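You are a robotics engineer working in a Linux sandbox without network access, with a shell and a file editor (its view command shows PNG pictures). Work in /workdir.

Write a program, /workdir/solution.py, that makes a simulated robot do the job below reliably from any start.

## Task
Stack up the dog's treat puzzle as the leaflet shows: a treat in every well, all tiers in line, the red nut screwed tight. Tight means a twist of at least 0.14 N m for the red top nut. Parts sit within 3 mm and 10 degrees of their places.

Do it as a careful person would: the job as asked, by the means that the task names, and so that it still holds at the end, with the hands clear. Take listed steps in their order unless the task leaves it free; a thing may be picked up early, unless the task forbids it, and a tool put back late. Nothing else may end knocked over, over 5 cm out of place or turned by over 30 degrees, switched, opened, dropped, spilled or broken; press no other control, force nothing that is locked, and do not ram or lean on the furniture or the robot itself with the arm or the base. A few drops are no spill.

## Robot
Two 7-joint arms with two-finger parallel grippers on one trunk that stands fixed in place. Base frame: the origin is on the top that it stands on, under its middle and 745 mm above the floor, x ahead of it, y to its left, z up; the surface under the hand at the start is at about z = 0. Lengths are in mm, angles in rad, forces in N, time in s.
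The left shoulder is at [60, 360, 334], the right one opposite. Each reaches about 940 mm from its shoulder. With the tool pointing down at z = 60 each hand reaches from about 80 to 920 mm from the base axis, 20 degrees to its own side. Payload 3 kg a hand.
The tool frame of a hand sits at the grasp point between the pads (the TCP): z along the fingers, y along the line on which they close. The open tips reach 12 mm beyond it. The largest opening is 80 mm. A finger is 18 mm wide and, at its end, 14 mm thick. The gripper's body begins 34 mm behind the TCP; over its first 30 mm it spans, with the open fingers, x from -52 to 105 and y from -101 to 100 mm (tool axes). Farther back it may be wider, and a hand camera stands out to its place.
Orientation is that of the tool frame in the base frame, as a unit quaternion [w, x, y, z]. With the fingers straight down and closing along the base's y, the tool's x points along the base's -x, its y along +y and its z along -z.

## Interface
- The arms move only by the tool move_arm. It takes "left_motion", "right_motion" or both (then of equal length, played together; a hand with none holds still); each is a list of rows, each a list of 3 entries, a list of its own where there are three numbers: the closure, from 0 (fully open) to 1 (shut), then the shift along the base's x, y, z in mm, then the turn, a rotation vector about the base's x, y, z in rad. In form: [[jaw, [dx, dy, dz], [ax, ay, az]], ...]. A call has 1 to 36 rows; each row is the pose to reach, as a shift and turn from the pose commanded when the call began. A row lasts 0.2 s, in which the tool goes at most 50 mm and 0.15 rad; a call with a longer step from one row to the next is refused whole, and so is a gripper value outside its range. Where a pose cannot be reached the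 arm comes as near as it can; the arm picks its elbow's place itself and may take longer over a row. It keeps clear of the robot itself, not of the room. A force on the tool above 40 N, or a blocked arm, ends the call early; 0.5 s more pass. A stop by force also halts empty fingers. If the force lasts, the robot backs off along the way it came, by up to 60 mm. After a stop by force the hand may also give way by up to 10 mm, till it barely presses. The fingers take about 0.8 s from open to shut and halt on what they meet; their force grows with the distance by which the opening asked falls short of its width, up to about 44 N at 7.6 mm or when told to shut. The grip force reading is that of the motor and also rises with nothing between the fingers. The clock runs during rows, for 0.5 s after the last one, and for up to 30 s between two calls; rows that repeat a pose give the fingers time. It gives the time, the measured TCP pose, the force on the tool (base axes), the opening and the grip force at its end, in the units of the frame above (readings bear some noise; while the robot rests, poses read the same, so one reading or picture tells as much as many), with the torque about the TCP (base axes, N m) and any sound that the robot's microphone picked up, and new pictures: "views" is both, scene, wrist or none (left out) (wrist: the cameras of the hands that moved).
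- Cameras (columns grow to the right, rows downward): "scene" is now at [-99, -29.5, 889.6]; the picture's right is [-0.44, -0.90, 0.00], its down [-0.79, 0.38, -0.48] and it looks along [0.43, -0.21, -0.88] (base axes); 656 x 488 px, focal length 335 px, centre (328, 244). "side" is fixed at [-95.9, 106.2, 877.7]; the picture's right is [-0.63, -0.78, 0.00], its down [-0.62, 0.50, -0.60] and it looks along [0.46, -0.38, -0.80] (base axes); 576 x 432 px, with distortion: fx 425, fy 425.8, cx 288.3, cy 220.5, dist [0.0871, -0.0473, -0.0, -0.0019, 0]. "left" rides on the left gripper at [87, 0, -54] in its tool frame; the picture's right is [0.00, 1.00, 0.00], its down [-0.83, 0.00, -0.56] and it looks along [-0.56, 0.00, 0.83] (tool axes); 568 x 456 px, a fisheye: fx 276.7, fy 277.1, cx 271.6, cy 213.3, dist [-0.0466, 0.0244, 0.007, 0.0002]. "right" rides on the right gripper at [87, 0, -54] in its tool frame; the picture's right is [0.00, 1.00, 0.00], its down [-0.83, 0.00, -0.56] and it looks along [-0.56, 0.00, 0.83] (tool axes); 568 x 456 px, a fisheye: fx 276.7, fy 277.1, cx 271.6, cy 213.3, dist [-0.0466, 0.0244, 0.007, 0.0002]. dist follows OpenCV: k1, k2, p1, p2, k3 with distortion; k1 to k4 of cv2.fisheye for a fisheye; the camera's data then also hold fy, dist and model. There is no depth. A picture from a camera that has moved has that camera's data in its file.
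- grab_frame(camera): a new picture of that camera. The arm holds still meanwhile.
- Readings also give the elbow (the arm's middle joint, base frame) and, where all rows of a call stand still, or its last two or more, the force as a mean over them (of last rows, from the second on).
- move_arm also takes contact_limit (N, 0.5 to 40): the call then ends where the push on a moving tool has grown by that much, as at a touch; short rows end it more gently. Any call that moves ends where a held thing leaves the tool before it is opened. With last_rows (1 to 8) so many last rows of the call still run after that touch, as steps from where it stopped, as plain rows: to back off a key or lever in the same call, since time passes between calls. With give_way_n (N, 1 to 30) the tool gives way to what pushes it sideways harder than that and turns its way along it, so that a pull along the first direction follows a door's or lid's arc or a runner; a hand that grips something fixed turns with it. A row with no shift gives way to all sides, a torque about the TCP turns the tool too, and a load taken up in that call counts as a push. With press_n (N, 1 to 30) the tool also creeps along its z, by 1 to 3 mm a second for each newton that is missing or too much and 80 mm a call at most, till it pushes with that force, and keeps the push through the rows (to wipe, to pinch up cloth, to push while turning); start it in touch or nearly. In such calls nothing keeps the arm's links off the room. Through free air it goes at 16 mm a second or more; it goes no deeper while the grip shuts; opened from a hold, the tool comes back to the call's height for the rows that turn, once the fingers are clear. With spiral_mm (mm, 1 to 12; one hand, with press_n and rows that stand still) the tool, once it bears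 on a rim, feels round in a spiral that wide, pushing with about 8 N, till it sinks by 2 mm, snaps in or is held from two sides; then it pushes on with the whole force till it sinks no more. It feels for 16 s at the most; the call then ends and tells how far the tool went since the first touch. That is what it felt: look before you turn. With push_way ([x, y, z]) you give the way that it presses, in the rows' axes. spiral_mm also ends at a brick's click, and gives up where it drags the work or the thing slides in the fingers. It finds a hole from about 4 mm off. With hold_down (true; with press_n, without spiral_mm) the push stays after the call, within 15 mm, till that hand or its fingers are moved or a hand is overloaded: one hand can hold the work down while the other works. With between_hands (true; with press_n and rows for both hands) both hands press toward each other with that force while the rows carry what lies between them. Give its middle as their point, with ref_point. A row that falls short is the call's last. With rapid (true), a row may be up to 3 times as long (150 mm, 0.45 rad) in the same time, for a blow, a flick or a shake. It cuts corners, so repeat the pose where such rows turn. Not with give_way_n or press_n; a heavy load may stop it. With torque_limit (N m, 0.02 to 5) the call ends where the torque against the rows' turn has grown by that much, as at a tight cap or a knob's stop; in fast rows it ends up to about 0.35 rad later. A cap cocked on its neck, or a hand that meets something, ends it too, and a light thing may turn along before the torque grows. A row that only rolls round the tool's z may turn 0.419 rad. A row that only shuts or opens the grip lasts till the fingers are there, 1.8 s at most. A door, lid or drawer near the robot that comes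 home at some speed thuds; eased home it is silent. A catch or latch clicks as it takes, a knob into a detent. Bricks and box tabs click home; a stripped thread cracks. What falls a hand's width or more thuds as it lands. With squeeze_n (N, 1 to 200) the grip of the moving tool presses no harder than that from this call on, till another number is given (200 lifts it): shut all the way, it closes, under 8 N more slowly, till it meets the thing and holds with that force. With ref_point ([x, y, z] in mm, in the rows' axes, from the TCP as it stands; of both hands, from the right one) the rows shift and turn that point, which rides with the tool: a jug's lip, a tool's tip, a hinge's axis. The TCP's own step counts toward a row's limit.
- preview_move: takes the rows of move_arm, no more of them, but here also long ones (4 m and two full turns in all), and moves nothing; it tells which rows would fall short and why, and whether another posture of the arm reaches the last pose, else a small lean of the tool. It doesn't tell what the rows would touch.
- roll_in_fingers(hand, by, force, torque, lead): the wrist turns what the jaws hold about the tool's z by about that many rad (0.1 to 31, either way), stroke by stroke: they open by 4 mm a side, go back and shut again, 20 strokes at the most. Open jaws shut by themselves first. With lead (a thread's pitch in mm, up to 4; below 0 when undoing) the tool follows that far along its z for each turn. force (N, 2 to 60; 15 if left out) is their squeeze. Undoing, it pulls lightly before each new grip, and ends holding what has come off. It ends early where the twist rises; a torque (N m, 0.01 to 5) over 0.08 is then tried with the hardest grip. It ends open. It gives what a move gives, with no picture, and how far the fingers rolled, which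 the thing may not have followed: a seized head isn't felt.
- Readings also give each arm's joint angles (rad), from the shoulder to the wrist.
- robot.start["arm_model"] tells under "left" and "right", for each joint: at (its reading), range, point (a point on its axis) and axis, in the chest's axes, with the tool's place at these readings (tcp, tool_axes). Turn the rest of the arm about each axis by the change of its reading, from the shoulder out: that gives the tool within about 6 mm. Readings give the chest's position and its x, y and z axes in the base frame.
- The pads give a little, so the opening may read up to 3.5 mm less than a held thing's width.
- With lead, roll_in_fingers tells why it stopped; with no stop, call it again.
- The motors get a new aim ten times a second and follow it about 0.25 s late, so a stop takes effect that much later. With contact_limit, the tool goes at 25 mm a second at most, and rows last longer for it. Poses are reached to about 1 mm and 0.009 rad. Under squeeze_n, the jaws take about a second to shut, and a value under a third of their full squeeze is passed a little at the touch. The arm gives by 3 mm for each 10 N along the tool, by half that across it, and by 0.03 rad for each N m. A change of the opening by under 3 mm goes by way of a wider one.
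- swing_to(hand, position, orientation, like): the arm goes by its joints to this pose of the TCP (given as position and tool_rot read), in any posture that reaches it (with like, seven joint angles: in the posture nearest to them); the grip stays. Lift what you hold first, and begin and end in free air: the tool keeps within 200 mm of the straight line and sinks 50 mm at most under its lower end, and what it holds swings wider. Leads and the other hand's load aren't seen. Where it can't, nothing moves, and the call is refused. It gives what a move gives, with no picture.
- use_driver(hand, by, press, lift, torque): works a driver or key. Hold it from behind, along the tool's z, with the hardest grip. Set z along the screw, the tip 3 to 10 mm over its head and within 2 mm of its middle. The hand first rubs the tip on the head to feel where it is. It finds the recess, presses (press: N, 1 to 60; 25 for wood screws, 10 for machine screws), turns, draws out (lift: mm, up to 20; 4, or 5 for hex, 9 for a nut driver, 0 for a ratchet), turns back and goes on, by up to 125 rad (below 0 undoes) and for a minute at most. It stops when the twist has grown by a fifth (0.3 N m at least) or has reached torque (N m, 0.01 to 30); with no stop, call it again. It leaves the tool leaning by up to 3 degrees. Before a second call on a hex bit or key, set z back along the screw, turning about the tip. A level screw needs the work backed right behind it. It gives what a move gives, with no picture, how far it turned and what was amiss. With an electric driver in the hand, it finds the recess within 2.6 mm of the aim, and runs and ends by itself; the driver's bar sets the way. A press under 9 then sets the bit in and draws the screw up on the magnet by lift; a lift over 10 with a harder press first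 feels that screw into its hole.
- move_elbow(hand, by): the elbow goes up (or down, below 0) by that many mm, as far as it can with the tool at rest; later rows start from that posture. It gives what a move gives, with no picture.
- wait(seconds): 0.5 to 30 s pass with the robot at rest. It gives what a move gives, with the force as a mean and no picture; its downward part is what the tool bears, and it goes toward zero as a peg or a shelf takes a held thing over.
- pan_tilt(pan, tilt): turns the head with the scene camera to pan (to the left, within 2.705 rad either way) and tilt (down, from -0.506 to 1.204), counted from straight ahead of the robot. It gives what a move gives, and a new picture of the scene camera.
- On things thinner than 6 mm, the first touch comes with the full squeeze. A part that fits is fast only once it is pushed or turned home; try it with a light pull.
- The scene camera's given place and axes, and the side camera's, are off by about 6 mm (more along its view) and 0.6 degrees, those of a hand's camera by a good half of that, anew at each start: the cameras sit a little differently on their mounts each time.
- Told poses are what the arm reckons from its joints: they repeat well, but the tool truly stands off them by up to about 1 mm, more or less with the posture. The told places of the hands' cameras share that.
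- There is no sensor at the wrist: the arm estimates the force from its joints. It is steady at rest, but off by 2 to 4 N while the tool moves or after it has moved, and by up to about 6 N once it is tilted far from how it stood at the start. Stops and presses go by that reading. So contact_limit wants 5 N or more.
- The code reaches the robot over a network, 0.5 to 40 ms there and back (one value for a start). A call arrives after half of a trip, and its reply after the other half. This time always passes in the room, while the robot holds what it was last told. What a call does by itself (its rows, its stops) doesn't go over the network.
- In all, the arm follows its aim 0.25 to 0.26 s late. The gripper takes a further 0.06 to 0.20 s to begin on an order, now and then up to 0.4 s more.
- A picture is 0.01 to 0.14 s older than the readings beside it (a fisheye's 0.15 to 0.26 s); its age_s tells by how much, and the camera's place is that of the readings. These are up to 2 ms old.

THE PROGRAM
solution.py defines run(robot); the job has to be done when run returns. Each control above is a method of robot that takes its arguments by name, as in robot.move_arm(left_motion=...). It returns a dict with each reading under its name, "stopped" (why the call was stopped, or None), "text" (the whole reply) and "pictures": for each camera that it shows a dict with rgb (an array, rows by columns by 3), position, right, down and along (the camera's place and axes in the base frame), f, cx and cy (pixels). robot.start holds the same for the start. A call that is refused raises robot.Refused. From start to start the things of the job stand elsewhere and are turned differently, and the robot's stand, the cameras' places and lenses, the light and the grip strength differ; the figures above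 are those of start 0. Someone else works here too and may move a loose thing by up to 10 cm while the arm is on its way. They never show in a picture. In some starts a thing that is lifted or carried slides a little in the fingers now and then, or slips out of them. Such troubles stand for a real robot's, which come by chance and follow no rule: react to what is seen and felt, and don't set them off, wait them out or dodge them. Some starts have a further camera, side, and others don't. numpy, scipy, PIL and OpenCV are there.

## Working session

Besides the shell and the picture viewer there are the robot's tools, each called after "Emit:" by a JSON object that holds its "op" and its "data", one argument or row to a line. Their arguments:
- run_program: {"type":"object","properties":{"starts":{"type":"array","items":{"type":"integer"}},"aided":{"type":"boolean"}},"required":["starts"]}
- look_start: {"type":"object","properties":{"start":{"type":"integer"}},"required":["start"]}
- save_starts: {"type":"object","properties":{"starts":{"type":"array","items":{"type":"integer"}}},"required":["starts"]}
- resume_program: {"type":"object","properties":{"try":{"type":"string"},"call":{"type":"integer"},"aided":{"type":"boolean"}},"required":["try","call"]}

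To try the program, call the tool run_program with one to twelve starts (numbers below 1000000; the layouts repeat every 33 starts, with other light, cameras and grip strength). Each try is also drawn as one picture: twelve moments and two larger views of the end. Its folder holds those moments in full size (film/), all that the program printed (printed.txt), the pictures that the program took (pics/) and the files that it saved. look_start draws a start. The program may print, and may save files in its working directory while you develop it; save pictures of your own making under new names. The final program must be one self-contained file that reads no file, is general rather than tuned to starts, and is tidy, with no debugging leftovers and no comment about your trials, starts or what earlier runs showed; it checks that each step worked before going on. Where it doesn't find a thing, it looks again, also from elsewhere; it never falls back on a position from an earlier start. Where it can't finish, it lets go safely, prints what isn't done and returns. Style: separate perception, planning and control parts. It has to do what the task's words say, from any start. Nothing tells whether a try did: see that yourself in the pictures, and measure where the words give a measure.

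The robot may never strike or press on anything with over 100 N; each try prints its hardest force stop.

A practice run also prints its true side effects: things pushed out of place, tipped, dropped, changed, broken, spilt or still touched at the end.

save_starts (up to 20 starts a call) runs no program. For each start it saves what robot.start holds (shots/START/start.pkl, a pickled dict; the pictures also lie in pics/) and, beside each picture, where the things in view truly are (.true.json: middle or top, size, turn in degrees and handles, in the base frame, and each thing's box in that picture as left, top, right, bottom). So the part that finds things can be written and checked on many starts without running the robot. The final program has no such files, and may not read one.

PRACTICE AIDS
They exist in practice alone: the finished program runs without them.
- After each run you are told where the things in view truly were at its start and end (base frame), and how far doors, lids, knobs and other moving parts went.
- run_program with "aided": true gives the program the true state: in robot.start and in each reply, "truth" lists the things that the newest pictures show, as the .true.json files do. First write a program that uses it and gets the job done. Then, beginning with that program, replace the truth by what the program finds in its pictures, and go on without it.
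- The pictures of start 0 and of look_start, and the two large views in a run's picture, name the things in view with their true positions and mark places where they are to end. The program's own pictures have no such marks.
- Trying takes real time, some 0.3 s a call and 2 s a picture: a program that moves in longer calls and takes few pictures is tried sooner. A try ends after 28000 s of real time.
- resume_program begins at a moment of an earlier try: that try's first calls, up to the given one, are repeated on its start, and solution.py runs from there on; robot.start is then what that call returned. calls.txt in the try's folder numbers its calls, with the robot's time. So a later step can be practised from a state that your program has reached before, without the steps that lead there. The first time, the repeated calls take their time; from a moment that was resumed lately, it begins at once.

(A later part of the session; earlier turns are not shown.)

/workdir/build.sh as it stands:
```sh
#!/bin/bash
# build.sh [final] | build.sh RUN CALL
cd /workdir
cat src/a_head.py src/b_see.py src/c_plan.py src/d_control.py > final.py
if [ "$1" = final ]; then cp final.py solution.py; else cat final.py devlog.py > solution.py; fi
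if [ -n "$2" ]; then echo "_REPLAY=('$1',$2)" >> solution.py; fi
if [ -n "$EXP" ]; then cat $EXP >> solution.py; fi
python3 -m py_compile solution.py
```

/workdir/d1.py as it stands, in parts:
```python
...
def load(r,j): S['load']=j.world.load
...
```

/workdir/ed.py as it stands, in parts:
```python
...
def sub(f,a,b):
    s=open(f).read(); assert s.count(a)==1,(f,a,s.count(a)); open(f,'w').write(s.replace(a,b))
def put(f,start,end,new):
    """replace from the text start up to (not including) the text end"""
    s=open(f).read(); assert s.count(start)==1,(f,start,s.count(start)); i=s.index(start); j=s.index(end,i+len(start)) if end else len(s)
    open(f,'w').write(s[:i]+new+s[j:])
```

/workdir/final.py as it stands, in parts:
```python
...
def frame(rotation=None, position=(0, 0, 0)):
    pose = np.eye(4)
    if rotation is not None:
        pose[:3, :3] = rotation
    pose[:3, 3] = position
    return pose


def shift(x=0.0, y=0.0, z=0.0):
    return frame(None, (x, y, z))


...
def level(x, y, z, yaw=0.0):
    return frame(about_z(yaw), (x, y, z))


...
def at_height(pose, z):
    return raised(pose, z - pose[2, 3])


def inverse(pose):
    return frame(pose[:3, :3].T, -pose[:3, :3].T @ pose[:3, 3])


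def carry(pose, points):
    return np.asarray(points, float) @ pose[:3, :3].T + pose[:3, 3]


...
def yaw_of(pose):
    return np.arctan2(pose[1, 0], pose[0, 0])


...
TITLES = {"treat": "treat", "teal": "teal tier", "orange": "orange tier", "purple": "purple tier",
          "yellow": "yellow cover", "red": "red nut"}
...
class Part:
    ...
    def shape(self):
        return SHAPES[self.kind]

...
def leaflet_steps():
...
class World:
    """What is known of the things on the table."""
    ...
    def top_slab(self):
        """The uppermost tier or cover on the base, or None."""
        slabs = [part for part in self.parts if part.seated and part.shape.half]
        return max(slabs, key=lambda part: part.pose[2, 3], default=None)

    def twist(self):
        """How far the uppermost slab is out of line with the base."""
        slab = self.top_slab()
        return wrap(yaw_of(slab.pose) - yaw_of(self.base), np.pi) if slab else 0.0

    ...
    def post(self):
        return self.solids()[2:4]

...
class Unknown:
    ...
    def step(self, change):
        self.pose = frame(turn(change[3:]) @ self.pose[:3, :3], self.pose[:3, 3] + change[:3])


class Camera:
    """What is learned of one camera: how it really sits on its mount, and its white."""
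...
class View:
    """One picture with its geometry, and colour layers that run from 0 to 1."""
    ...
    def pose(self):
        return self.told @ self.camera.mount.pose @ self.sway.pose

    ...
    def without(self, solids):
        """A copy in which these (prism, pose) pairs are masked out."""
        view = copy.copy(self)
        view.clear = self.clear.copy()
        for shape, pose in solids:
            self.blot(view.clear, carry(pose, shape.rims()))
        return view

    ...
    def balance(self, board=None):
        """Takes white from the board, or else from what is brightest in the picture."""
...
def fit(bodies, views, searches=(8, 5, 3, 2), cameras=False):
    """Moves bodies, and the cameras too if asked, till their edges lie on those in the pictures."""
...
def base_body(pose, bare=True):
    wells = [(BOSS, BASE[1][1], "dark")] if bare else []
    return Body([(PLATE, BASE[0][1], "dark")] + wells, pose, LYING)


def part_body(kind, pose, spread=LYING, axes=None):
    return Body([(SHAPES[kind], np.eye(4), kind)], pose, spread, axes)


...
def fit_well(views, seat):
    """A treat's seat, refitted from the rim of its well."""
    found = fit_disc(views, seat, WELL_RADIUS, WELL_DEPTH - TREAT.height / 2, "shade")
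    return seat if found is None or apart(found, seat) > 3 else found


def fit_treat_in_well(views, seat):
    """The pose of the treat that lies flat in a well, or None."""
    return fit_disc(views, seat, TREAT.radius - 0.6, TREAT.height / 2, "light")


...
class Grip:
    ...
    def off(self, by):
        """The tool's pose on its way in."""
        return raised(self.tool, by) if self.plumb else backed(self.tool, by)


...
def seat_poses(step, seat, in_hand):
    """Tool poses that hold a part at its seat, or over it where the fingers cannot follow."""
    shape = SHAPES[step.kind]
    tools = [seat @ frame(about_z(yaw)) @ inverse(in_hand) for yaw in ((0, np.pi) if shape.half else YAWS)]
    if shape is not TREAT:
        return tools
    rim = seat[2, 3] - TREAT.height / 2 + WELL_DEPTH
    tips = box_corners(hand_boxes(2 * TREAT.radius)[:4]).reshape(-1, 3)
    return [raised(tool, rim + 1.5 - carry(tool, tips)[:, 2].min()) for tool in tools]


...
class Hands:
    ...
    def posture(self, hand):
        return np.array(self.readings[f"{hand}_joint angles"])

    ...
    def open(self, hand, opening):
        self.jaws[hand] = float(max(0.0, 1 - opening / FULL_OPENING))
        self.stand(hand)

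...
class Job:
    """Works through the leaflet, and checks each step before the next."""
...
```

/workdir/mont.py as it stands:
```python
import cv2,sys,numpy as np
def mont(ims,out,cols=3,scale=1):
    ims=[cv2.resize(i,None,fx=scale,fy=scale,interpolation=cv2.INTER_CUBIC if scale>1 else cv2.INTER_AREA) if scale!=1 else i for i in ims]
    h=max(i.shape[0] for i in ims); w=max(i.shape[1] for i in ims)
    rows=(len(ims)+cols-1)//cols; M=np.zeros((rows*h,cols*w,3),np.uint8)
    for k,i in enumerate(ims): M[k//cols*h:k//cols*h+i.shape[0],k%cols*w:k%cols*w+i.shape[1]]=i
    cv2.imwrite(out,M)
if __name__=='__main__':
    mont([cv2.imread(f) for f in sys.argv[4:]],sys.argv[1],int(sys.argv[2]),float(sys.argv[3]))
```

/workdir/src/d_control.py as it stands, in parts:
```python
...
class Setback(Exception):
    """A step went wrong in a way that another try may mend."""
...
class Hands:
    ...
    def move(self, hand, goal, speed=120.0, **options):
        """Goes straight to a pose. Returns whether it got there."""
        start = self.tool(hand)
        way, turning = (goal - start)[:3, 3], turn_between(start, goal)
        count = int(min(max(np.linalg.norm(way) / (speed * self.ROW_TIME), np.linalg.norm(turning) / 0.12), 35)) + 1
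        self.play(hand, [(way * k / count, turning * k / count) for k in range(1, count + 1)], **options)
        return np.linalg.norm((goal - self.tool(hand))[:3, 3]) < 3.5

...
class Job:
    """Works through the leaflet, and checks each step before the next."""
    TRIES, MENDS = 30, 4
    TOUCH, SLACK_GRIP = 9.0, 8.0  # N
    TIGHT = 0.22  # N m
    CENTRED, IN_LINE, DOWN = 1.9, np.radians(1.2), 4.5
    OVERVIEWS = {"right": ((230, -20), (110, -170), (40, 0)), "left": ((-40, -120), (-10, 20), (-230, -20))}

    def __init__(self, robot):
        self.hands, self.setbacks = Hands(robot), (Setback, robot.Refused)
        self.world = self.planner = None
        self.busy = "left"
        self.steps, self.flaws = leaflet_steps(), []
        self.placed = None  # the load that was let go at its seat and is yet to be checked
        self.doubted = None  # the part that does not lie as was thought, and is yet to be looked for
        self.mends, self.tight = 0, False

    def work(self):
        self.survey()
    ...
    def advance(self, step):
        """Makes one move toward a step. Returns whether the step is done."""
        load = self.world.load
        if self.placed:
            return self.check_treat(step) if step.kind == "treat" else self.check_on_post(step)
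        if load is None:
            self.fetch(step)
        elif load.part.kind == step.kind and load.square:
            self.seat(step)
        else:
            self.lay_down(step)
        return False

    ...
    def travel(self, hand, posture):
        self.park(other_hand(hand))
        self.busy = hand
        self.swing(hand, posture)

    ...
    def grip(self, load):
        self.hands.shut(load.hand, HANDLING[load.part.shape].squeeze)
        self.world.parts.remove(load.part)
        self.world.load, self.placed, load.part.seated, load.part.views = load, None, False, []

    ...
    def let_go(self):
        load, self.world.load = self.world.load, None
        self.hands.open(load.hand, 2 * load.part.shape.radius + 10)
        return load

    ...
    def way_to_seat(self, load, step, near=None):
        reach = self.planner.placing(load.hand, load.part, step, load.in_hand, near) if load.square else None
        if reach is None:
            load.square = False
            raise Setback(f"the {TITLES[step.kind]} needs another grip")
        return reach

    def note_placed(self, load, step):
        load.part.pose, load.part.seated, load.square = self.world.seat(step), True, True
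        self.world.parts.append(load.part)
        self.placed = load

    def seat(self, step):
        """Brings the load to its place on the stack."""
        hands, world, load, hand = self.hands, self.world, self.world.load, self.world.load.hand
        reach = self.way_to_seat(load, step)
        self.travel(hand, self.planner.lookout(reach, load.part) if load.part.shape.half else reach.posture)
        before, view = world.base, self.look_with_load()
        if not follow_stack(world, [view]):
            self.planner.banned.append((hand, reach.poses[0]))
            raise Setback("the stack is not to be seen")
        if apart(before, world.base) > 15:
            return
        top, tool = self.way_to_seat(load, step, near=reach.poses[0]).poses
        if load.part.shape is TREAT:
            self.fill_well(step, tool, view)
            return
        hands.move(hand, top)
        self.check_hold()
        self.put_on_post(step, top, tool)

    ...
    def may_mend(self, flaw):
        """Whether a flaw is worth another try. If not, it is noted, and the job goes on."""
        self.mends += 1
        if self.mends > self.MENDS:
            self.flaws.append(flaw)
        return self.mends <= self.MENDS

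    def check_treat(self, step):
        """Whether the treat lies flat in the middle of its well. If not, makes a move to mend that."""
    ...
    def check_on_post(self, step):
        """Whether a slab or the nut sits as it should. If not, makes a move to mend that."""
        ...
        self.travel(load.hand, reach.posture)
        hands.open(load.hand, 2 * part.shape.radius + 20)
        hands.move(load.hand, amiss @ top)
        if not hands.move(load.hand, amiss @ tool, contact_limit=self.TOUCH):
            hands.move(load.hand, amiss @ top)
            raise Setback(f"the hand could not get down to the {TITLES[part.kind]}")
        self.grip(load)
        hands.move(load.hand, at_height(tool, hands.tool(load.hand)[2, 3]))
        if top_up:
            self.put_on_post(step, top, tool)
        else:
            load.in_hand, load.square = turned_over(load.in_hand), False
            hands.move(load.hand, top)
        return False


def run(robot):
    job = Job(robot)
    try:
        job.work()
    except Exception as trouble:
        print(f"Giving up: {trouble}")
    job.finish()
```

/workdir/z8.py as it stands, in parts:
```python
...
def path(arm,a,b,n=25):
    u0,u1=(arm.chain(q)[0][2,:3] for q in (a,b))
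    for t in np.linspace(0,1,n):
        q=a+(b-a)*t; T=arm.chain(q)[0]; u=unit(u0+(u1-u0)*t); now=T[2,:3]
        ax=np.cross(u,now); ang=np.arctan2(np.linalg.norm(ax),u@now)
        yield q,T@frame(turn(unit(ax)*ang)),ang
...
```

```bash
cd /workdir && cat > z15.py <<'E'
import sys,json,cv2,numpy as np
sys.path.insert(0,'.')
import importlib.util
sp=importlib.util.spec_from_file_location('fin','final.py'); m=importlib.util.module_from_spec(sp); sys.modules['fin']=m; sp.loader.exec_module(m)
run,kind,z=sys.argv[1],sys.argv[2],float(sys.argv[3])
import glob
cams={h:m.Camera() for h in m.HANDS}
def view(n):
    f=glob.glob(f'runs/{run}/pics/{n:03d}_*t.json')[0]; j=json.load(open(f)); j['rgb']=cv2.imread(f[:-4]+'png')[...,::-1].copy(); h=f.split('_')[-1][:-5]
    v=m.View(j,cams[h]); cam=m.frame(np.array([[0,1,0],[-.83,0,-.56],[-.56,0,.83]]).T,m.CAMERA_PLACE)
    v=m.View(j,cams[h],v.told@m.inverse(cam),30); v.balance(m.level(400,-223,10,-np.pi/4)); return v
for n in map(int,sys.argv[4:]):
    v=view(n); base=m.level(357,-265,10,-np.pi/4); W=m.World(None,base,None)
    t=m.part_body(kind,m.at_height(base,z),(30,30,3,.001,.001,.5)); t.views=[v.without(W.post())]
    m.fit([t],[],(14,10,6,4,3,2,2))
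    b=m.base_body(base,False); b.spread[2]=3; b.views=[v.without(W.post()+[(m.TIER,m.at_height(t.pose,k)) for k in np.arange(33,z+1,22)])]
    m.fit([b],[],(14,10,6,4,3,2,2))
    out=[]
    for x in (-53,53):
        seat=t.pose@m.shift(x,0,0.5); well=m.fit_well(t.views,seat); tr=m.fit_treat_in_well(t.views,well)
        out.append(None if tr is None else (m.inverse(well)@tr)[:2,3].round(1))
    print(n,'tier yaw %.1f q%.2f'%(np.degrees(m.yaw_of(t.pose)),t.quality),t.pose[:3,3].round(1),'base %.1f q%.2f'%(np.degrees(m.yaw_of(b.pose)),b.quality),out)
E
python3 z15.py 032_start103 orange 77 204 222 225 231 235 239 246 262 265 271; python3 crop.py 2>&1 | head -3; cat crop.py
```

```text
204 tier yaw -45.2 q0.92 [ 355.3 -265.8   78.1] base -45.1 q0.98 [None, None]
222 tier yaw -45.2 q0.62 [ 357.8 -266.7   78.4] base -45.2 q0.81 [None, None]
225 tier yaw -45.2 q0.79 [ 357.5 -266.9   78.7] base -45.2 q0.95 [None, None]
231 tier yaw -48.9 q0.76 [ 358.4 -267.2   78.4] base -45.2 q0.86 [None, array([-1.9,  2. ])]
235 tier yaw -48.8 q0.94 [ 356.8 -267.1   78.3] base -45.1 q0.94 [None, array([-1.7,  2.3])]
239 tier yaw -49.0 q0.85 [ 358.4 -267.1   78.5] base -45.3 q0.86 [None, array([-1.9,  2.1])]
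246 tier yaw -49.1 q0.84 [ 358.4 -267.3   78.4] base -45.3 q0.86 [None, array([-0.5,  0.5])]
262 tier yaw -48.8 q0.89 [ 355.8 -268.4   83. ] base -45.0 q0.96 [None, array([-0.2,  0.6])]
265 tier yaw -48.8 q0.78 [ 355.6 -268.3   83.3] base -45.0 q0.94 [None, array([-0.2,  0.7])]
271 tier yaw -48.8 q0.89 [ 355.9 -268.3   82.9] base -44.9 q0.80 [array([-1.1,  0.8]), array([-0.4,  0.8])]
from rp import *
import cv2
def crops(m,name,calls,half=70,zoom=2.5):
    ims=[]
    for i in calls:
        n,k,o=m.LOG[i]
        if n!='grab_frame': continue
        T=[t for t in o.get('truth') or [] if name in t['name']]
        if not T: continue
        p=o['pictures'][k['camera']]; v=m.View(p,m.Camera()); c=np.array([T[0]['centre']],float)
        u=v.project(c)[0].round().astype(int); d=np.linalg.norm(c[0]-v.pose[:3,3])
        if not(20<u[0]<548 and 0<u[1]<380): continue
        im=np.pad(p['rgb'],((300,300),(300,300),(0,0)))[u[1]+300-half:u[1]+300+half,u[0]+300-half:u[0]+300+half,::-1]
        im=cv2.resize(np.ascontiguousarray(im),None,fx=zoom,fy=zoom,interpolation=cv2.INTER_CUBIC)
        cv2.putText(im,f"{i} d{d:.0f} t{T[0]['tilt']}",(3,14),0,0.5,(255,255,0),1); ims.append(im)
    return ims
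```

```bash
cd /workdir && P=runs/032_start103/pics; python3 mont.py /tmp/m.png 3 0.95 $P/2{10,13,22,25,31,35}_left.png; sed -n 212,232p runs/032_start103/calls.txt; for n in 213 222 225 231; do python3 -c "
import json;j=json.load(open('$P/${n}_left.json'));print(j['position'],j['along'],j['right'])"; done; sed -n 1,400p runs/033_start103/trace.txt | sed -n 12,20p
```

```text
212 323.0 s move_arm
213 324.3 s move_arm
214 325.3 s wait
215 325.4 s grab_frame
216 331.0 s swing_to
217 334.2 s swing_to
218 335.3 s move_arm
219 336.4 s wait
220 336.4 s grab_frame
221 338.8 s move_arm
222 339.9 s wait
223 339.9 s grab_frame
224 342.6 s move_arm
225 345.3 s move_arm
226 346.6 s move_arm
227 349.0 s swing_to
228 350.0 s wait
229 350.0 s grab_frame
230 351.2 s move_arm
231 352.2 s wait
232 352.2 s grab_frame
[114.2, -97.1, 96.8] [-0.2797, -0.4863, -0.8278] [0.8681, -0.4964, -0.0016]
[454.0, -366.4, 222.4] [-0.3975, 0.4036, -0.824] [-0.7131, -0.7011, 0.0007]
[456.0, -364.9, 170.3] [-0.4005, 0.3991, -0.8249] [-0.7072, -0.7071, 0.0013]
[455.2, -364.7, 238.9] [-0.3994, 0.398, -0.8258] [-0.7076, -0.7066, 0.0018]
166 t266 take orange l [324.8 10.9 21.3] tilt 0  
175 t278   check orange True 1v [0.2 -0.1 0.6 -0.1] true off [-0.7 -0.7 0.0] tilt 0 yaw 0
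186 t293 take treat l [71.8 -171.3 8.1] tilt 0  
199 t306   check treat True 1v [0.2 -0.1] true off [-0.7 0.0 0.5] tilt 0
210 t326 take treat r [536.8 -509.4 20.0] tilt 2  
222 t337   check treat True 1v [1.0 -0.9] true off [-0.7 0.0 0.5] tilt 0
234 t358 take purple l [203.2 -56.7 21.4] tilt 0  
243 t374   check purple True 1v [-0.6 -0.1 0.8 -0.2] true off [0.7 -0.7 0.0] tilt 0 yaw 0
254 t394 take treat r [378.9 -461.2 7.9] tilt 0  
```

View /tmp/m.png

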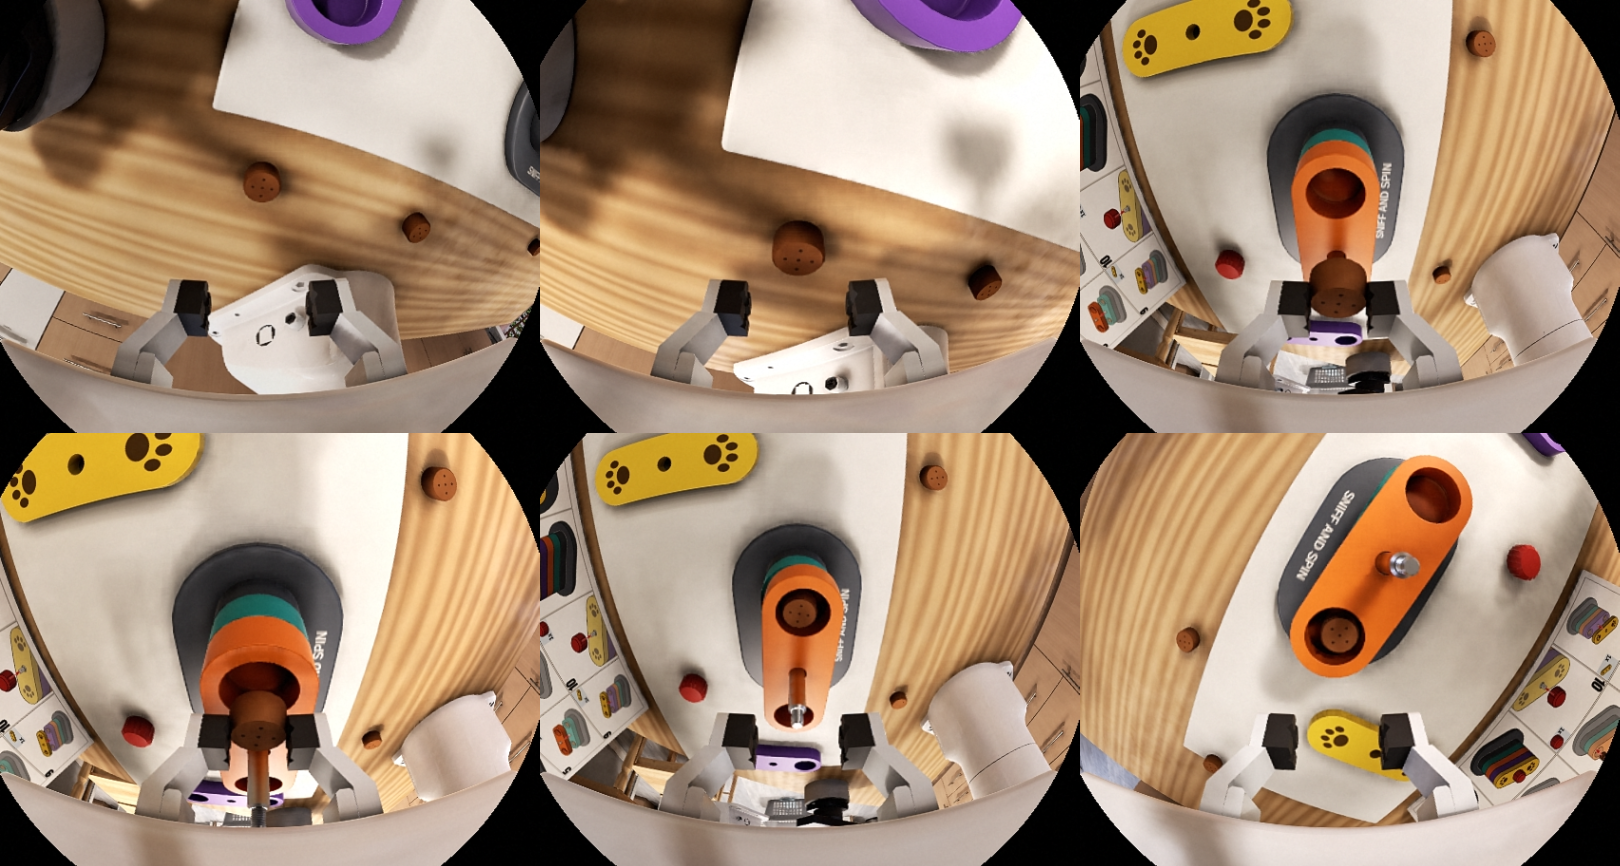

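```bash
cd /workdir && cat > z16.py <<'E'
import pickle,numpy as np,glob,sys
from scipy.spatial.transform import Rotation as R
np.set_printoptions(precision=2,suppress=True,linewidth=200)
rows=[]
for d in sorted(sum((glob.glob(f'runs/{a}_*/log.pkl') for a in sys.argv[1:]),[])):
    L=pickle.load(open(d,'rb'))
    for i,(n,k,o) in enumerate(L):
        if k.get('contact_limit')==7 and isinstance(o,dict):
            h=[x[:-7] for x in k if 'motion' in x][0]
            if o[h+'_opening']>28 or o[h+'_opening']<18: continue
            p=np.array(o[h+'_position']); w,x,y,z=o[h+'_tool_rot']; M=R.from_quat((x,y,z,w)).as_matrix()
            low=min((p+M@(a,b,12))[2] for a in(-9,9) for b in(-26,26))
            rim=min((44,66,88,110),key=lambda r:abs(r-low))
            pre=L[i-1][2]; post=L[i+1][2]
            if not isinstance(post,dict) or not isinstance(pre,dict): continue
            def tw(j,s):
                while not(isinstance(L[j][2],dict) and L[j][0]=='grab_frame'): j+=s
                T=[t for t in L[j][2].get('truth') or [] if 'tier' in t['name'] and abs(t['centre'][2]+11-rim)<2]
                return T[0]['yaw'] if T else 0
            rows.append((d[5:-8],i,h[0],rim,low-rim,post[h+'_position'][2]-p[2],o[h+'_wrist_force'][2]-pre[h+'_wrist_force'][2],post[h+'_wrist_force'][2]-o[h+'_wrist_force'][2],tw(i,1)-tw(i,-1),bool(o['stopped'])))
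a=np.array([r[4:9] for r in rows]); print(len(a))
for j,nm in enumerate(('clear','dz open','dF down','dF open','twist')): print(nm,np.percentile(a[:,j],[0,1,5,25,50,75,95,100]))
for r in sorted(rows,key=lambda r:r[4])[:10]: print(r[:4],np.array(r[4:]))
print()
for r in rows:
    if r[8] or r[9]: print(r[:4],np.array(r[4:]))
E
python3 z16.py 026 028 030 031 033
```

```text
240
clear [0.21 0.38 0.6  1.06 1.38 1.7  2.17 2.46]
dz open [-1.4  -0.74 -0.31 -0.1   0.    0.    0.1   0.8 ]
dF down [-2.6  -2.06 -1.41 -0.4   0.1   0.7   1.7   3.1 ]
dF open [-2.1  -1.36 -1.   -0.3  -0.1   0.2   0.7   1.5 ]
twist [-1.  0.  0.  0.  0.  0.  0.  1.]
('028_start60', 206, 'l', 66) [ 0.21  0.8  -0.9   0.3   0.    0.  ]
('026_start53', 388, 'l', 110) [ 0.35 -0.1   2.    0.    0.    0.  ]
('026_start49', 175, 'l', 66) [ 0.38  0.    1.1  -0.1   0.    0.  ]
('026_start38', 132, 'r', 66) [ 0.4  0.5  0.9 -1.2  0.   0. ]
('028_start50', 242, 'l', 88) [ 0.47 -0.1   1.2  -0.5  -1.    0.  ]
('033_start105', 234, 'l', 88) [ 0.47  0.1   0.5  -0.5   0.    0.  ]
('028_start61', 280, 'r', 88) [ 0.48  0.    1.2  -0.1   0.    0.  ]
('026_start34', 144, 'l', 66) [ 0.48  0.   -1.7   0.3   0.    0.  ]
('026_start53', 75, 'l', 44) [0.51 0.1  0.6  0.   0.   0.  ]
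('026_start49', 240, 'l', 88) [ 0.54  0.4  -0.7  -0.2   0.    0.  ]

('026_start38', 230, 'l', 88) [ 1.09  0.   -0.7  -1.    1.    0.  ]
('026_start38', 279, 'l', 88) [ 1.57 -0.3  -1.2   0.5   1.    0.  ]
('028_start50', 242, 'l', 88) [ 0.47 -0.1   1.2  -0.5  -1.    0.  ]
```

```bash
cd /workdir && cat > z17.py <<'E'
import pickle,numpy as np,glob,sys,re
from scipy.spatial.transform import Rotation as R
np.set_printoptions(precision=2,suppress=True,linewidth=200)
rows=[]
for d in sorted(sum((glob.glob(f'runs/{a}_*/log.pkl') for a in sys.argv[1:]),[])):
    L=pickle.load(open(d,'rb'))
    for i,(n,k,o) in enumerate(L):
        if k.get('contact_limit')==7 and isinstance(o,dict):
            h=[x[:-7] for x in k if 'motion' in x][0]
            if o[h+'_opening']>28 or o[h+'_opening']<18 or o['stopped']: continue
            p=np.array(o[h+'_position']); w,x,y,z=o[h+'_tool_rot']; M=R.from_quat((x,y,z,w)).as_matrix()
            pre=L[i-1][2]; post=L[i+1][2]
            if not isinstance(post,dict) or not isinstance(pre,dict): continue
            goal=np.array(pre[h+'_position'])+k[h+'_motion'][-1][1]
            j=i
            while not(isinstance(L[j][2],dict) and L[j][0]=='grab_frame'): j+=1
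            tr=L[j][2].get('truth') or []
            T=[t for t in tr if 'treat' in t['name'] and np.linalg.norm(t['centre']-p+[0,0,24])<14]; B=[t for t in tr if 'base' in t['name']]
            if not T or not B: continue
            b=np.array(B[0]['centre'][:2]); t=np.array(T[0]['centre'][:2]); u=np.array([1,-1])/2**.5; s=b+u*53*np.sign((t-b)@u)
            rows.append((d[5:-8],i,h[0],*(p-goal),*(t-s),*(np.array(post[h+'_position'])-p),*M[:2,0],*M[:2,1],np.degrees(np.arccos(-M[2,2]))))
a=np.array([r[3:] for r in rows]); print(len(a))
e=a[:,:2]; off=a[:,3:5]; X=a[:,8:10]; Y=a[:,10:12]
print('track',np.percentile(np.hypot(*e.T),[50,75,95,100]),'z',np.percentile(a[:,2],[0,5,50,95,100]),'open move',np.percentile(np.hypot(*a[:,5:7].T),[50,95,100]))
print('off',np.percentile(np.hypot(*off.T),[50,75,95,100]),'mean',off.mean(0),'std',off.std(0))
c=off-off.mean(0); print('slope',(c*e).sum()/(e*e).sum(),'resid',(c-e).std(0))
print('tool axes mean',(c*X).sum(1).mean(),(c*Y).sum(1).mean(),'std',(c*X).sum(1).std(),(c*Y).sum(1).std())
for r,o in zip(rows,off):
    if np.hypot(*o)>2: print(r[:3],np.array(r[3:]),'x %.1f y %.1f'%(o@np.array(r[11:13]),o@np.array(r[13:15])))
E
python3 z17.py 026 028 030 031 033
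```

```text
240
track [0.46 0.69 0.99 1.37] z [-1.03 -0.73 -0.    0.78  1.07] open move [0.1  0.54 1.22]
off [0.71 1.55 2.17 4.31] mean [ 0.22 -0.2 ] std [0.79 0.86]
slope 0.5166695126043098 resid [0.78 0.86]
tool axes mean 0.1457254064783845 -0.04674334207502769 std 0.8214658863341822 0.8054384927834787
('026_start53', 158, 'l') [-0.35 -0.2   0.    1.48 -1.48  0.    0.    0.    1.    0.    0.   -1.    0.41] x 1.5 y 1.5
('026_start53', 236, 'l') [-0.82  0.32 -0.2  -2.48 -3.52  0.1  -0.1  -0.1   0.67 -0.74 -0.74 -0.67  0.16] x 0.9 y 4.2
('026_start53', 388, 'l') [-0.75  0.28 -0.9   1.52 -1.52  0.    0.   -0.1   0.71 -0.7  -0.7  -0.71  0.16] x 2.2 y 0.0
('028_start50', 163, 'r') [ 0.31 -0.39 -0.22  2.52 -1.52  0.    0.    0.   -0.97  0.    0.    1.   14.71] x -2.4 y -1.5
('028_start56', 50, 'l') [ 0.7   0.3  -0.21  1.52  1.48  0.    0.    0.    1.   -0.01 -0.01 -1.    0.62] x 1.5 y -1.5
('028_start57', 314, 'l') [-0.31 -0.83  0.48  2.48  1.52  0.2   1.2   0.1   1.   -0.04 -0.04 -1.    0.23] x 2.4 y -1.6
('028_start60', 206, 'l') [ 0.06  0.41 -1.03 -0.52 -2.48 -0.3   0.1   0.8   1.    0.04  0.04 -1.    0.26] x -0.6 y 2.5
('028_start60', 339, 'l') [-0.26 -0.36  0.45  2.52  0.48  0.2   0.1  -0.1   0.21  0.94  0.98 -0.22 15.  ] x 1.0 y 2.4
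('028_start60', 366, 'l') [-0.76  0.05 -0.33 -2.52 -2.48  0.    0.   -0.1   1.    0.04  0.04 -1.    0.36] x -2.6 y 2.4
('030_start75', 189, 'l') [ 0.46 -0.11 -0.18  1.52  1.48  0.    0.   -0.1   1.   -0.    0.   -1.    0.49] x 1.5 y -1.5
('030_start75', 211, 'l') [ 0.11  0.43 -0.28  1.48  1.52  0.   -0.1  -0.1   1.    0.    0.   -1.    0.41] x 1.5 y -1.5
('030_start78', 54, 'l') [-0.01 -0.27 -0.26  0.52 -2.52 -0.1   0.   -0.1   0.    1.    1.   -0.    0.11] x -2.5 y 0.5
('030_start78', 405, 'l') [ 0.05 -0.59  1.04 -1.48 -2.52  0.    0.   -0.1   0.68 -0.73 -0.73 -0.68  0.26] x 0.8 y 2.8
('030_start78', 448, 'l') [ 0.54 -0.41  0.82  2.48  0.52  0.    0.   -0.3   0.97 -0.03 -0.04 -1.   14.95] x 2.4 y -0.6
('031_start54', 212, 'l') [-0.68 -0.14 -0.11 -1.52 -1.48  0.    0.1   0.    0.24  0.94  0.97 -0.25 14.99] x -1.7 y -1.1
('031_start54', 277, 'l') [ 0.18 -0.34 -0.51  0.52 -2.52  0.2   0.6   0.1   0.69 -0.68 -0.7  -0.71 14.95] x 2.1 y 1.4
('031_start62', 253, 'l') [-0.26  0.12  0.19  1.48  1.52  0.2   0.5  -0.2   1.   -0.01 -0.01 -1.    0.16] x 1.5 y -1.5
('033_start105', 234, 'l') [-0.48  0.55 -0.89 -0.48 -2.52 -0.3  -0.4   0.1   0.68 -0.69 -0.71 -0.7  14.96] x 1.4 y 2.1
('033_start105', 261, 'r') [ 0.5  -0.33  0.61  0.48 -2.48  0.   -0.1  -0.1  -0.26 -0.93 -0.96  0.26 15.08] x 2.2 y -1.1
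('033_start110', 374, 'l') [ 0.02 -0.14  0.65  1.48 -1.48  0.    0.    0.    1.    0.01  0.01 -1.    0.26] x 1.5 y 1.5/workdir/z17.py:21: RuntimeWarning: invalid value encountered in arccos
  rows.append((d[5:-8],i,h[0],*(p-goal),*(t-s),*(np.array(post[h+'_position'])-p),*M[:2,0],*M[:2,1],np.degrees(np.arccos(-M[2,2]))))
```

```bash
cd /workdir && python3 - <<'E'
from ed import *
sub(C,"rim + 1.5 - carry(tool, tips)","rim + 3 - carry(tool, tips)")
sub(D,"CENTRED, IN_LINE, DOWN = 1.9, np.radians(1.2), 4.5","CENTRED, DOWN = 1.6, 4.5\n    IN_LINE, TWISTED = np.radians((1.2, 1.8))")
sub(D,"""        self.mends, self.tight = 0, False

    def work""","""        self.seatings = {}  # for each part on the stack, how it was held and its step
        self.mends, self.tight = 0, False

    def work""")
sub(D,"""            return self.check_treat(step) if step.kind == "treat" else self.check_on_post(step)
""","""            return self.check_treat(step) and self.check_line() if step.kind == "treat" else self.check_on_post(step)
""")
sub(D,"""        self.world.parts.append(load.part)
        self.placed = load
""","""        self.world.parts.append(load.part)
        self.placed, self.seatings[load.part] = load, (load, step)
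""")
put(D,"        reach = self.way_to_seat(load, step)\n        top, tool = reach.poses\n        amiss","        if top_up:\n","""        top, tool = self.turn_into_line(load, step, found)
""")
sub(D,"""            hands.move(load.hand, top)
        return False

""","""            hands.move(load.hand, top)
        return False

    def check_line(self):
        \"\"\"Whether the tier that took a treat has stayed in line. If not, turns it back.\"\"\"
        if abs(self.world.twist()) < self.TWISTED or not self.may_mend("a tier is out of line"):
            return True
        treat, (load, step) = self.placed, self.seatings[self.world.top_slab()]
        top, _ = self.turn_into_line(load, step, load.part.pose)
        self.note_placed(self.let_go(), step)
        self.placed = treat
        self.hands.move(load.hand, top)
        return False

    def turn_into_line(self, load, step, found):
        \"\"\"Grips a part on the post as it was held before, and turns it to its seat. Returns the way down to that.\"\"\"
        hands, hand, reach = self.hands, load.hand, self.way_to_seat(load, step)
        top, tool = reach.poses
        amiss = found @ inverse(self.world.seat(step))
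        self.travel(hand, reach.posture)
        hands.open(hand, 2 * load.part.shape.radius + 20)
        hands.move(hand, amiss @ top)
        if not hands.move(hand, amiss @ tool, contact_limit=self.TOUCH):
            hands.move(hand, amiss @ top)
            raise Setback(f"the hand could not get down to the {TITLES[step.kind]}")
        self.grip(load)
        hands.move(hand, at_height(tool, hands.tool(hand)[2, 3]))
        return top, tool

""")
E
cat ed.py; sed -n '/def check_on_post/,$p' src/d_control.py
```

```text
A,B,C,D='src/a_head.py','src/b_see.py','src/c_plan.py','src/d_control.py'
def sub(f,a,b):
    s=open(f).read(); assert s.count(a)==1,(f,a,s.count(a)); open(f,'w').write(s.replace(a,b))
def put(f,start,end,new):
    """replace from the text start up to (not including) the text end"""
    s=open(f).read(); assert s.count(start)==1,(f,start,s.count(start)); i=s.index(start); j=s.index(end,i+len(start)) if end else len(s)
    open(f,'w').write(s[:i]+new+s[j:])
    def check_on_post(self, step):
        """Whether a slab or the nut sits as it should. If not, makes a move to mend that."""
        hands, load, part, seat = self.hands, self.placed, self.placed.part, self.world.seat(step)
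        for views in self.sights(seat):
            found = fit_on_post(part.kind, views, seat)
            if found is not None:
                top_up = marks_agree(part.shape, found, views) >= 0 or part.shape is NUT and self.tight
                fast = abs(turn_between(seat, found)[2]) < self.IN_LINE if part.shape.half else self.tight
                if top_up and fast and found[2, 3] < seat[2, 3] + self.DOWN:
                    part.pose = at_height(found, seat[2, 3])
                    return True
        if found is None:
            self.strike_off(part)
            raise Setback(f"the {TITLES[part.kind]} is not on the post")
        if not self.may_mend(f"the {TITLES[part.kind]} does not sit as it should"):
            return True
        top, tool = self.turn_into_line(load, step, found)
        if top_up:
            self.put_on_post(step, top, tool)
        else:
            load.in_hand, load.square = turned_over(load.in_hand), False
            hands.move(load.hand, top)
        return False

    def check_line(self):
        """Whether the tier that took a treat has stayed in line. If not, turns it back."""
        if abs(self.world.twist()) < self.TWISTED or not self.may_mend("a tier is out of line"):
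            return True
        treat, (load, step) = self.placed, self.seatings[self.world.top_slab()]
        top, _ = self.turn_into_line(load, step, load.part.pose)
        self.note_placed(self.let_go(), step)
        self.placed = treat
        self.hands.move(load.hand, top)
        return False

    def turn_into_line(self, load, step, found):
        """Grips a part on the post as it was held before, and turns it to its seat. Returns the way down to that."""
        hands, hand, reach = self.hands, load.hand, self.way_to_seat(load, step)
        top, tool = reach.poses
        amiss = found @ inverse(self.world.seat(step))
        self.travel(hand, reach.posture)
        hands.open(hand, 2 * load.part.shape.radius + 20)
        hands.move(hand, amiss @ top)
        if not hands.move(hand, amiss @ tool, contact_limit=self.TOUCH):
            hands.move(hand, amiss @ top)
            raise Setback(f"the hand could not get down to the {TITLES[step.kind]}")
        self.grip(load)
        hands.move(hand, at_height(tool, hands.tool(hand)[2, 3]))
        return top, tool


def run(robot):
    job = Job(robot)
    try:
        job.work()
    except Exception as trouble:
        print(f"Giving up: {trouble}")
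    job.finish()
```

```bash
cd /workdir && cat > exp5.py <<'E'

def _EXP(r):
    S=leaflet_steps(); I=Job.__init__
    def init(s,robot): I(s,robot); s.steps=S[2:8]
    Job.__init__=init
    F=Job.fill_well; turns={5:5,2:-7,1:2.5}; done=set()
    def yaws(): return [(t['name'][:4],t['yaw']) for t in r.truth if 'tier' in t['name'] and t['centre'][2]>40]
    def fill(s,step,tool,view):
        F(s,step,tool,view); k=len(s.steps)
        if k in turns and k not in done:
            done.add(k); treat=s.placed; slab=s.world.top_slab(); load,st=s.seatings[slab]; busy=s.busy; back=s.hands.posture(busy)
            top,tool=s.turn_into_line(load,st,slab.pose); seat=s.world.seat(st); a=seat@level(0,0,0,np.radians(turns[k]))@inverse(seat)
            s.hands.move(load.hand,a@tool); s.note_placed(s.let_go(),st); s.placed=treat; s.hands.move(load.hand,a@top); s.travel(busy,back)
            print(len(r.log),'twist injected',turns[k])
    Job.fill_well=fill
    C=Job.check_line
    def line(s):
        t=np.degrees(s.world.twist()); y=yaws(); o=C(s); print(len(r.log),f'line {t:.1f}',y,o); return o
    Job.check_line=line
E
EXP=exp5.py ./build.sh
```

```text
(no output)
```

Emit:
{"op": "run_program", "data": {
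  "starts": [103,56],
  "aided": true
}}

```text
start 103: the program ran to its end; ended at 424 s after 270 calls; force stops 0; side effects: none; picture: runs/034_start103/film.png
truly, at the start (base frame, mm): teal puzzle tier middle [654.0, -460.0, 16.0], turned 27.0 degrees; orange puzzle tier middle [325.0, 11.0, 21.0], turned -37.0 degrees; purple puzzle tier middle [204.0, -55.0, 21.0], turned -141.0 degrees; yellow puzzle cover middle [552.0, -304.0, 17.0], turned -135.0 degrees; round dog treat middle [263.0, -354.0, 8.0], turned 90.0 degrees; round dog treat middle [165.0, -274.0, 8.0], turned 178.0 degrees; round dog treat middle [206.0, 80.0, 8.0], turned -4.0 degrees; round dog treat middle [378.0, -462.0, 8.0], turned -117.0 degrees; round dog treat middle [419.0, -186.0, 18.0], turned 114.0 degrees; round dog treat middle [537.0, -510.0, 18.0], turned -16.0 degrees; round dog treat middle [71.0, -170.0, 8.0], turned -39.0 degrees; round dog treat middle [500.0, -182.0, 18.0], turned -111.0 degrees; red top nut middle [386.0, -109.0, 21.0], turned 0.0 degrees; puzzle leaflet middle [629.0, -64.0, 133.0], turned -45.0 degrees; white toy board middle [400.0, -223.0, 5.0], turned -45.0 degrees; puzzle base middle [357.0, -265.0, 74.0], turned -45.0 degrees
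truly, at the end (base frame, mm): teal puzzle tier middle [358.0, -266.0, 55.0], turned 134.0 degrees; orange puzzle tier middle [358.0, -265.0, 77.0], turned -47.0 degrees; purple puzzle tier middle [204.0, -55.0, 21.0], turned -141.0 degrees; yellow puzzle cover middle [552.0, -304.0, 17.0], turned -135.0 degrees; round dog treat middle [394.0, -304.0, 78.0], turned -46.0 degrees; round dog treat middle [165.0, -274.0, 8.0], turned 178.0 degrees; round dog treat middle [319.0, -228.0, 56.0], turned -79.0 degrees; round dog treat middle [378.0, -462.0, 8.0], turned -117.0 degrees; round dog treat middle [394.0, -304.0, 56.0], turned -6.0 degrees; round dog treat middle [537.0, -510.0, 18.0], turned -16.0 degrees; round dog treat middle [321.0, -227.0, 78.0], turned -100.0 degrees; round dog treat middle [500.0, -182.0, 18.0], turned -111.0 degrees; red top nut middle [386.0, -109.0, 21.0], turned 0.0 degrees
93 twist injected 5
104 line 4.9 [('teal', 140.0)] False
106 line -0.8 [('teal', 134.0)] True
133 line -0.8 [('teal', 134.0)] True
   !143 refused swing_to it found no way there; nothing moved
193 twist injected -7
205 line -7.7 [('teal', 134.0), ('oran', -53.0)] False
207 line -0.6 [('teal', 134.0), ('oran', -46.0)] True
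240 twist injected 2.5
250 line 2.4 [('teal', 134.0), ('oran', -43.0)] False
270 line -1.8 [('teal', 134.0), ('oran', -47.0)] True
The puzzle is stacked and its nut is tight.
S13 1.0. 3.5. 1.6. 0.7. 1.4. 7.9. 1.6. 2.9. MEND 1.6.
MB 237 real 752 s; cpu 42 calls 271

start 56: the program ran to its end; ended at 447 s after 290 calls; force stops 0; side effects: none; picture: runs/034_start56/film.png
truly, at the start (base frame, mm): teal puzzle tier middle [611.0, -358.0, 21.0], turned -112.0 degrees; orange puzzle tier middle [283.0, -35.0, 21.0], turned -135.0 degrees; purple puzzle tier middle [219.0, 28.0, 21.0], turned -135.0 degrees; yellow puzzle cover middle [516.0, -269.0, 17.0], turned -135.0 degrees; round dog treat middle [108.0, -224.0, 8.0], turned 169.0 degrees; round dog treat middle [393.0, -127.0, 18.0], turned -53.0 degrees; round dog treat middle [90.0, -93.0, 18.0], turned 22.0 degrees; round dog treat middle [512.0, -146.0, 18.0], turned -108.0 degrees; round dog treat middle [192.0, -264.0, 8.0], turned -129.0 degrees; round dog treat middle [418.0, -33.0, 18.0], turned 156.0 degrees; round dog treat middle [121.0, 45.0, 8.0], turned 6.0 degrees; round dog treat middle [483.0, -209.0, 18.0], turned -83.0 degrees; red top nut middle [289.0, -366.0, 11.0], turned 70.0 degrees; puzzle leaflet middle [594.0, -28.0, 133.0], turned -45.0 degrees; white toy board middle [364.0, -187.0, 5.0], turned -45.0 degrees; puzzle base middle [322.0, -230.0, 74.0], turned -45.0 degrees
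truly, at the end (base frame, mm): teal puzzle tier middle [321.0, -229.0, 55.0], turned 135.0 degrees; orange puzzle tier middle [321.0, -230.0, 77.0], turned -45.0 degrees; purple puzzle tier middle [219.0, 28.0, 21.0], turned -135.0 degrees; yellow puzzle cover middle [516.0, -269.0, 17.0], turned -135.0 degrees; round dog treat middle [108.0, -224.0, 8.0], turned 169.0 degrees; round dog treat middle [358.0, -266.0, 56.0], turned 112.0 degrees; round dog treat middle [90.0, -93.0, 18.0], turned 22.0 degrees; round dog treat middle [512.0, -146.0, 18.0], turned -108.0 degrees; round dog treat middle [284.0, -193.0, 56.0], turned -112.0 degrees; round dog treat middle [418.0, -33.0, 18.0], turned 156.0 degrees; round dog treat middle [284.0, -192.0, 78.0], turned -157.0 degrees; round dog treat middle [359.0, -268.0, 78.0], turned 51.0 degrees; red top nut middle [289.0, -366.0, 11.0], turned 70.0 degrees
90 twist injected 5
105 line 4.3 [('teal', 139.0)] False
118 line -2.1 [('teal', 133.0)] False
141 line 0.1 [('teal', 135.0)] True
165 line 0.4 [('teal', 135.0)] True
214 twist injected -7
224 line -7.6 [('teal', 135.0), ('oran', -53.0)] False
226 line -0.4 [('teal', 135.0), ('oran', -45.0)] True
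259 twist injected 2.5
270 line 1.9 [('teal', 135.0), ('oran', -43.0)] False
290 line -0.4 [('teal', 135.0), ('oran', -45.0)] True
The puzzle is stacked and its nut is tight.
S13 1.0. 3.5. 3.5. MEND 2.9. 0.7. 1.0. 7.8. 1.6. 4.3. MEND 0.7.
MB 231 real 791 s; cpu 33 calls 291
```

```bash
cd /workdir && cat runs/034_start103/trace.txt runs/034_start56/trace.txt | grep check; python3 - <<'E'
import pickle,numpy as np
for run,a,b in (('034_start103',238,271),('034_start56',90,142),('034_start56',258,291)):
    L=pickle.load(open(f'runs/{run}/log.pkl','rb')); s=''
    for i in range(a,min(b,len(L))):
        n,k,o=L[i]
        if n=='grab_frame':
            T=[t for t in o['truth'] if 'tier' in t['name'] and t['centre'][2]>40]; top=max(T,key=lambda t:t['centre'][2])
            tr=[t['centre'] for t in o['truth'] if 'treat' in t['name'] and abs(t['centre'][2]-top['centre'][2])<3]
            print(run,i,k['camera'],top['centre'],top['yaw'],tr)
        elif 'press_n' in k: print('   press',i,k.get('left_motion',k.get('right_motion'))[-1][1])
E
```

```text
58 t118   check teal True 1v [0.0 0.3 1.0 -0.0] true off [0.7 -0.7 0.0] tilt 0 yaw 0
94 t176   check treat True 1v [0.3 0.9] true off [0.0 3.5 0.5] tilt 0
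105 t196   check treat True 1v [-0.0 0.1] true off [0.7 -1.4 0.5] tilt 0
132 t231   check treat True 2v [0.5 1.1] true off [-0.0 -0.7 0.5] tilt 0
154 t265   check orange True 1v [0.1 -0.2 1.1 -0.2] true off [1.4 0.0 0.0] tilt 0 yaw 0
194 t323   check treat True 1v [0.3 0.5] true off [-1.4 -7.8 0.5] tilt 0
206 t339   check treat True 1v [0.4 0.6] true off [-0.7 -1.4 0.5] tilt 0
241 t383   check treat True 1v [0.9 0.5] true off [-0.7 -2.8 0.5] tilt 0
267 t419   check treat False 2v [1.0 1.4] true off [0.7 1.4 0.5] tilt 0
269 t420   check treat True 1v [0.1 0.9] true off [0.7 1.4 0.5] tilt 0
52 t104   check teal True 1v [0.4 -0.2 1.0 0.1] true off [-0.7 -0.7 0.0] tilt 0 yaw 0
94 t171   check treat True 2v [1.3 0.3] true off [-2.1 2.8 0.5] tilt 0
109 t195   check treat True 2v [1.2 0.8] true off [-2.1 -2.8 0.5] tilt 0
133 t231   check treat False 2v [1.3 1.0] true off [-2.8 0.7 0.5] tilt 0
140 t239   check treat True 2v [1.2 -0.4] true off [-2.8 0.7 0.5] tilt 0
164 t266   check treat True 1v [-0.9 0.3] true off [-0.0 -0.7 0.5] tilt 0
183 t297   check orange True 1v [-1.2 -0.1 1.1 -0.2] true off [-0.7 -0.7 0.0] tilt 0 yaw 0
215 t342   check treat True 1v [-0.4 0.2] true off [0.0 -7.8 0.5] tilt 0
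225 t356   check treat True 1v [-0.5 0.3] true off [-0.7 -1.4 0.5] tilt 0
260 t403   check treat True 1v [0.1 1.1] true off [-0.7 -4.2 0.5] tilt 0
287 t441   check treat False 2v [0.7 1.8] true off [-0.7 -0.0 0.5] tilt 0
289 t442   check treat True 1v [0.3 -0.6] true off [-0.7 -0.0 0.5] tilt 0
034_start103 241 left [357.0, -265.0, 77.0] -43.0 [[395.0, -300.0, 78.0], [317.0, -229.0, 78.0]]
034_start103 251 left [358.0, -265.0, 77.0] -47.0 [[394.0, -303.0, 78.0], [320.0, -227.0, 78.0]]
034_start103 256 left [358.0, -265.0, 77.0] -47.0 [[394.0, -303.0, 78.0], [320.0, -227.0, 78.0]]
034_start103 262 left [358.0, -265.0, 77.0] -47.0 [[394.0, -303.0, 78.0], [320.0, -227.0, 78.0]]
   press 265 [0.0, 0.0, 0.0]
   press 266 [1.6753976937387165, 0.23024224844849073, 0.0]
034_start103 269 left [358.0, -265.0, 77.0] -47.0 [[394.0, -304.0, 78.0], [321.0, -227.0, 78.0]]
034_start56 91 left [321.0, -230.0, 55.0] 139.0 [[360.0, -264.0, 56.0]]
034_start56 94 left [321.0, -230.0, 55.0] 139.0 [[360.0, -264.0, 56.0]]
034_start56 106 right [321.0, -229.0, 55.0] 133.0 [[356.0, -268.0, 56.0]]
034_start56 109 right [321.0, -229.0, 55.0] 133.0 [[356.0, -268.0, 56.0]]
034_start56 119 right [321.0, -229.0, 55.0] 135.0 [[357.0, -266.0, 56.0]]
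034_start56 122 right [321.0, -229.0, 55.0] 135.0 [[357.0, -266.0, 56.0]]
034_start56 128 left [321.0, -229.0, 55.0] 135.0 [[357.0, -266.0, 56.0]]
   press 131 [0.0, 0.0, 0.0]
   press 132 [1.6019535926132562, -0.18702137722408452, 0.0]
034_start56 135 left [321.0, -229.0, 55.0] 135.0 [[358.0, -265.0, 56.0]]
034_start56 140 left [321.0, -229.0, 55.0] 135.0 [[358.0, -265.0, 56.0]]
034_start56 260 left [321.0, -230.0, 77.0] -43.0 [[281.0, -195.0, 78.0], [360.0, -266.0, 78.0]]
034_start56 271 left [321.0, -230.0, 77.0] -45.0 [[283.0, -194.0, 78.0], [358.0, -268.0, 78.0]]
034_start56 276 left [321.0, -230.0, 77.0] -45.0 [[283.0, -194.0, 78.0], [358.0, -268.0, 78.0]]
034_start56 282 left [321.0, -230.0, 77.0] -45.0 [[283.0, -194.0, 78.0], [358.0, -268.0, 78.0]]
   press 285 [0.0, 0.0, 0.0]
   press 286 [1.714384023597347, 0.7502997986996434, 0.0]
034_start56 289 left [321.0, -230.0, 77.0] -45.0 [[284.0, -192.0, 78.0], [359.0, -268.0, 78.0]]
```

```bash
cd /workdir && ./build.sh final && cp -r src src_035 && awk 'length>120' solution.py | wc -l; md5sum solution.py
```

```text
0
daa43d786c687d2df1c0eabc2a669e50  solution.py
```

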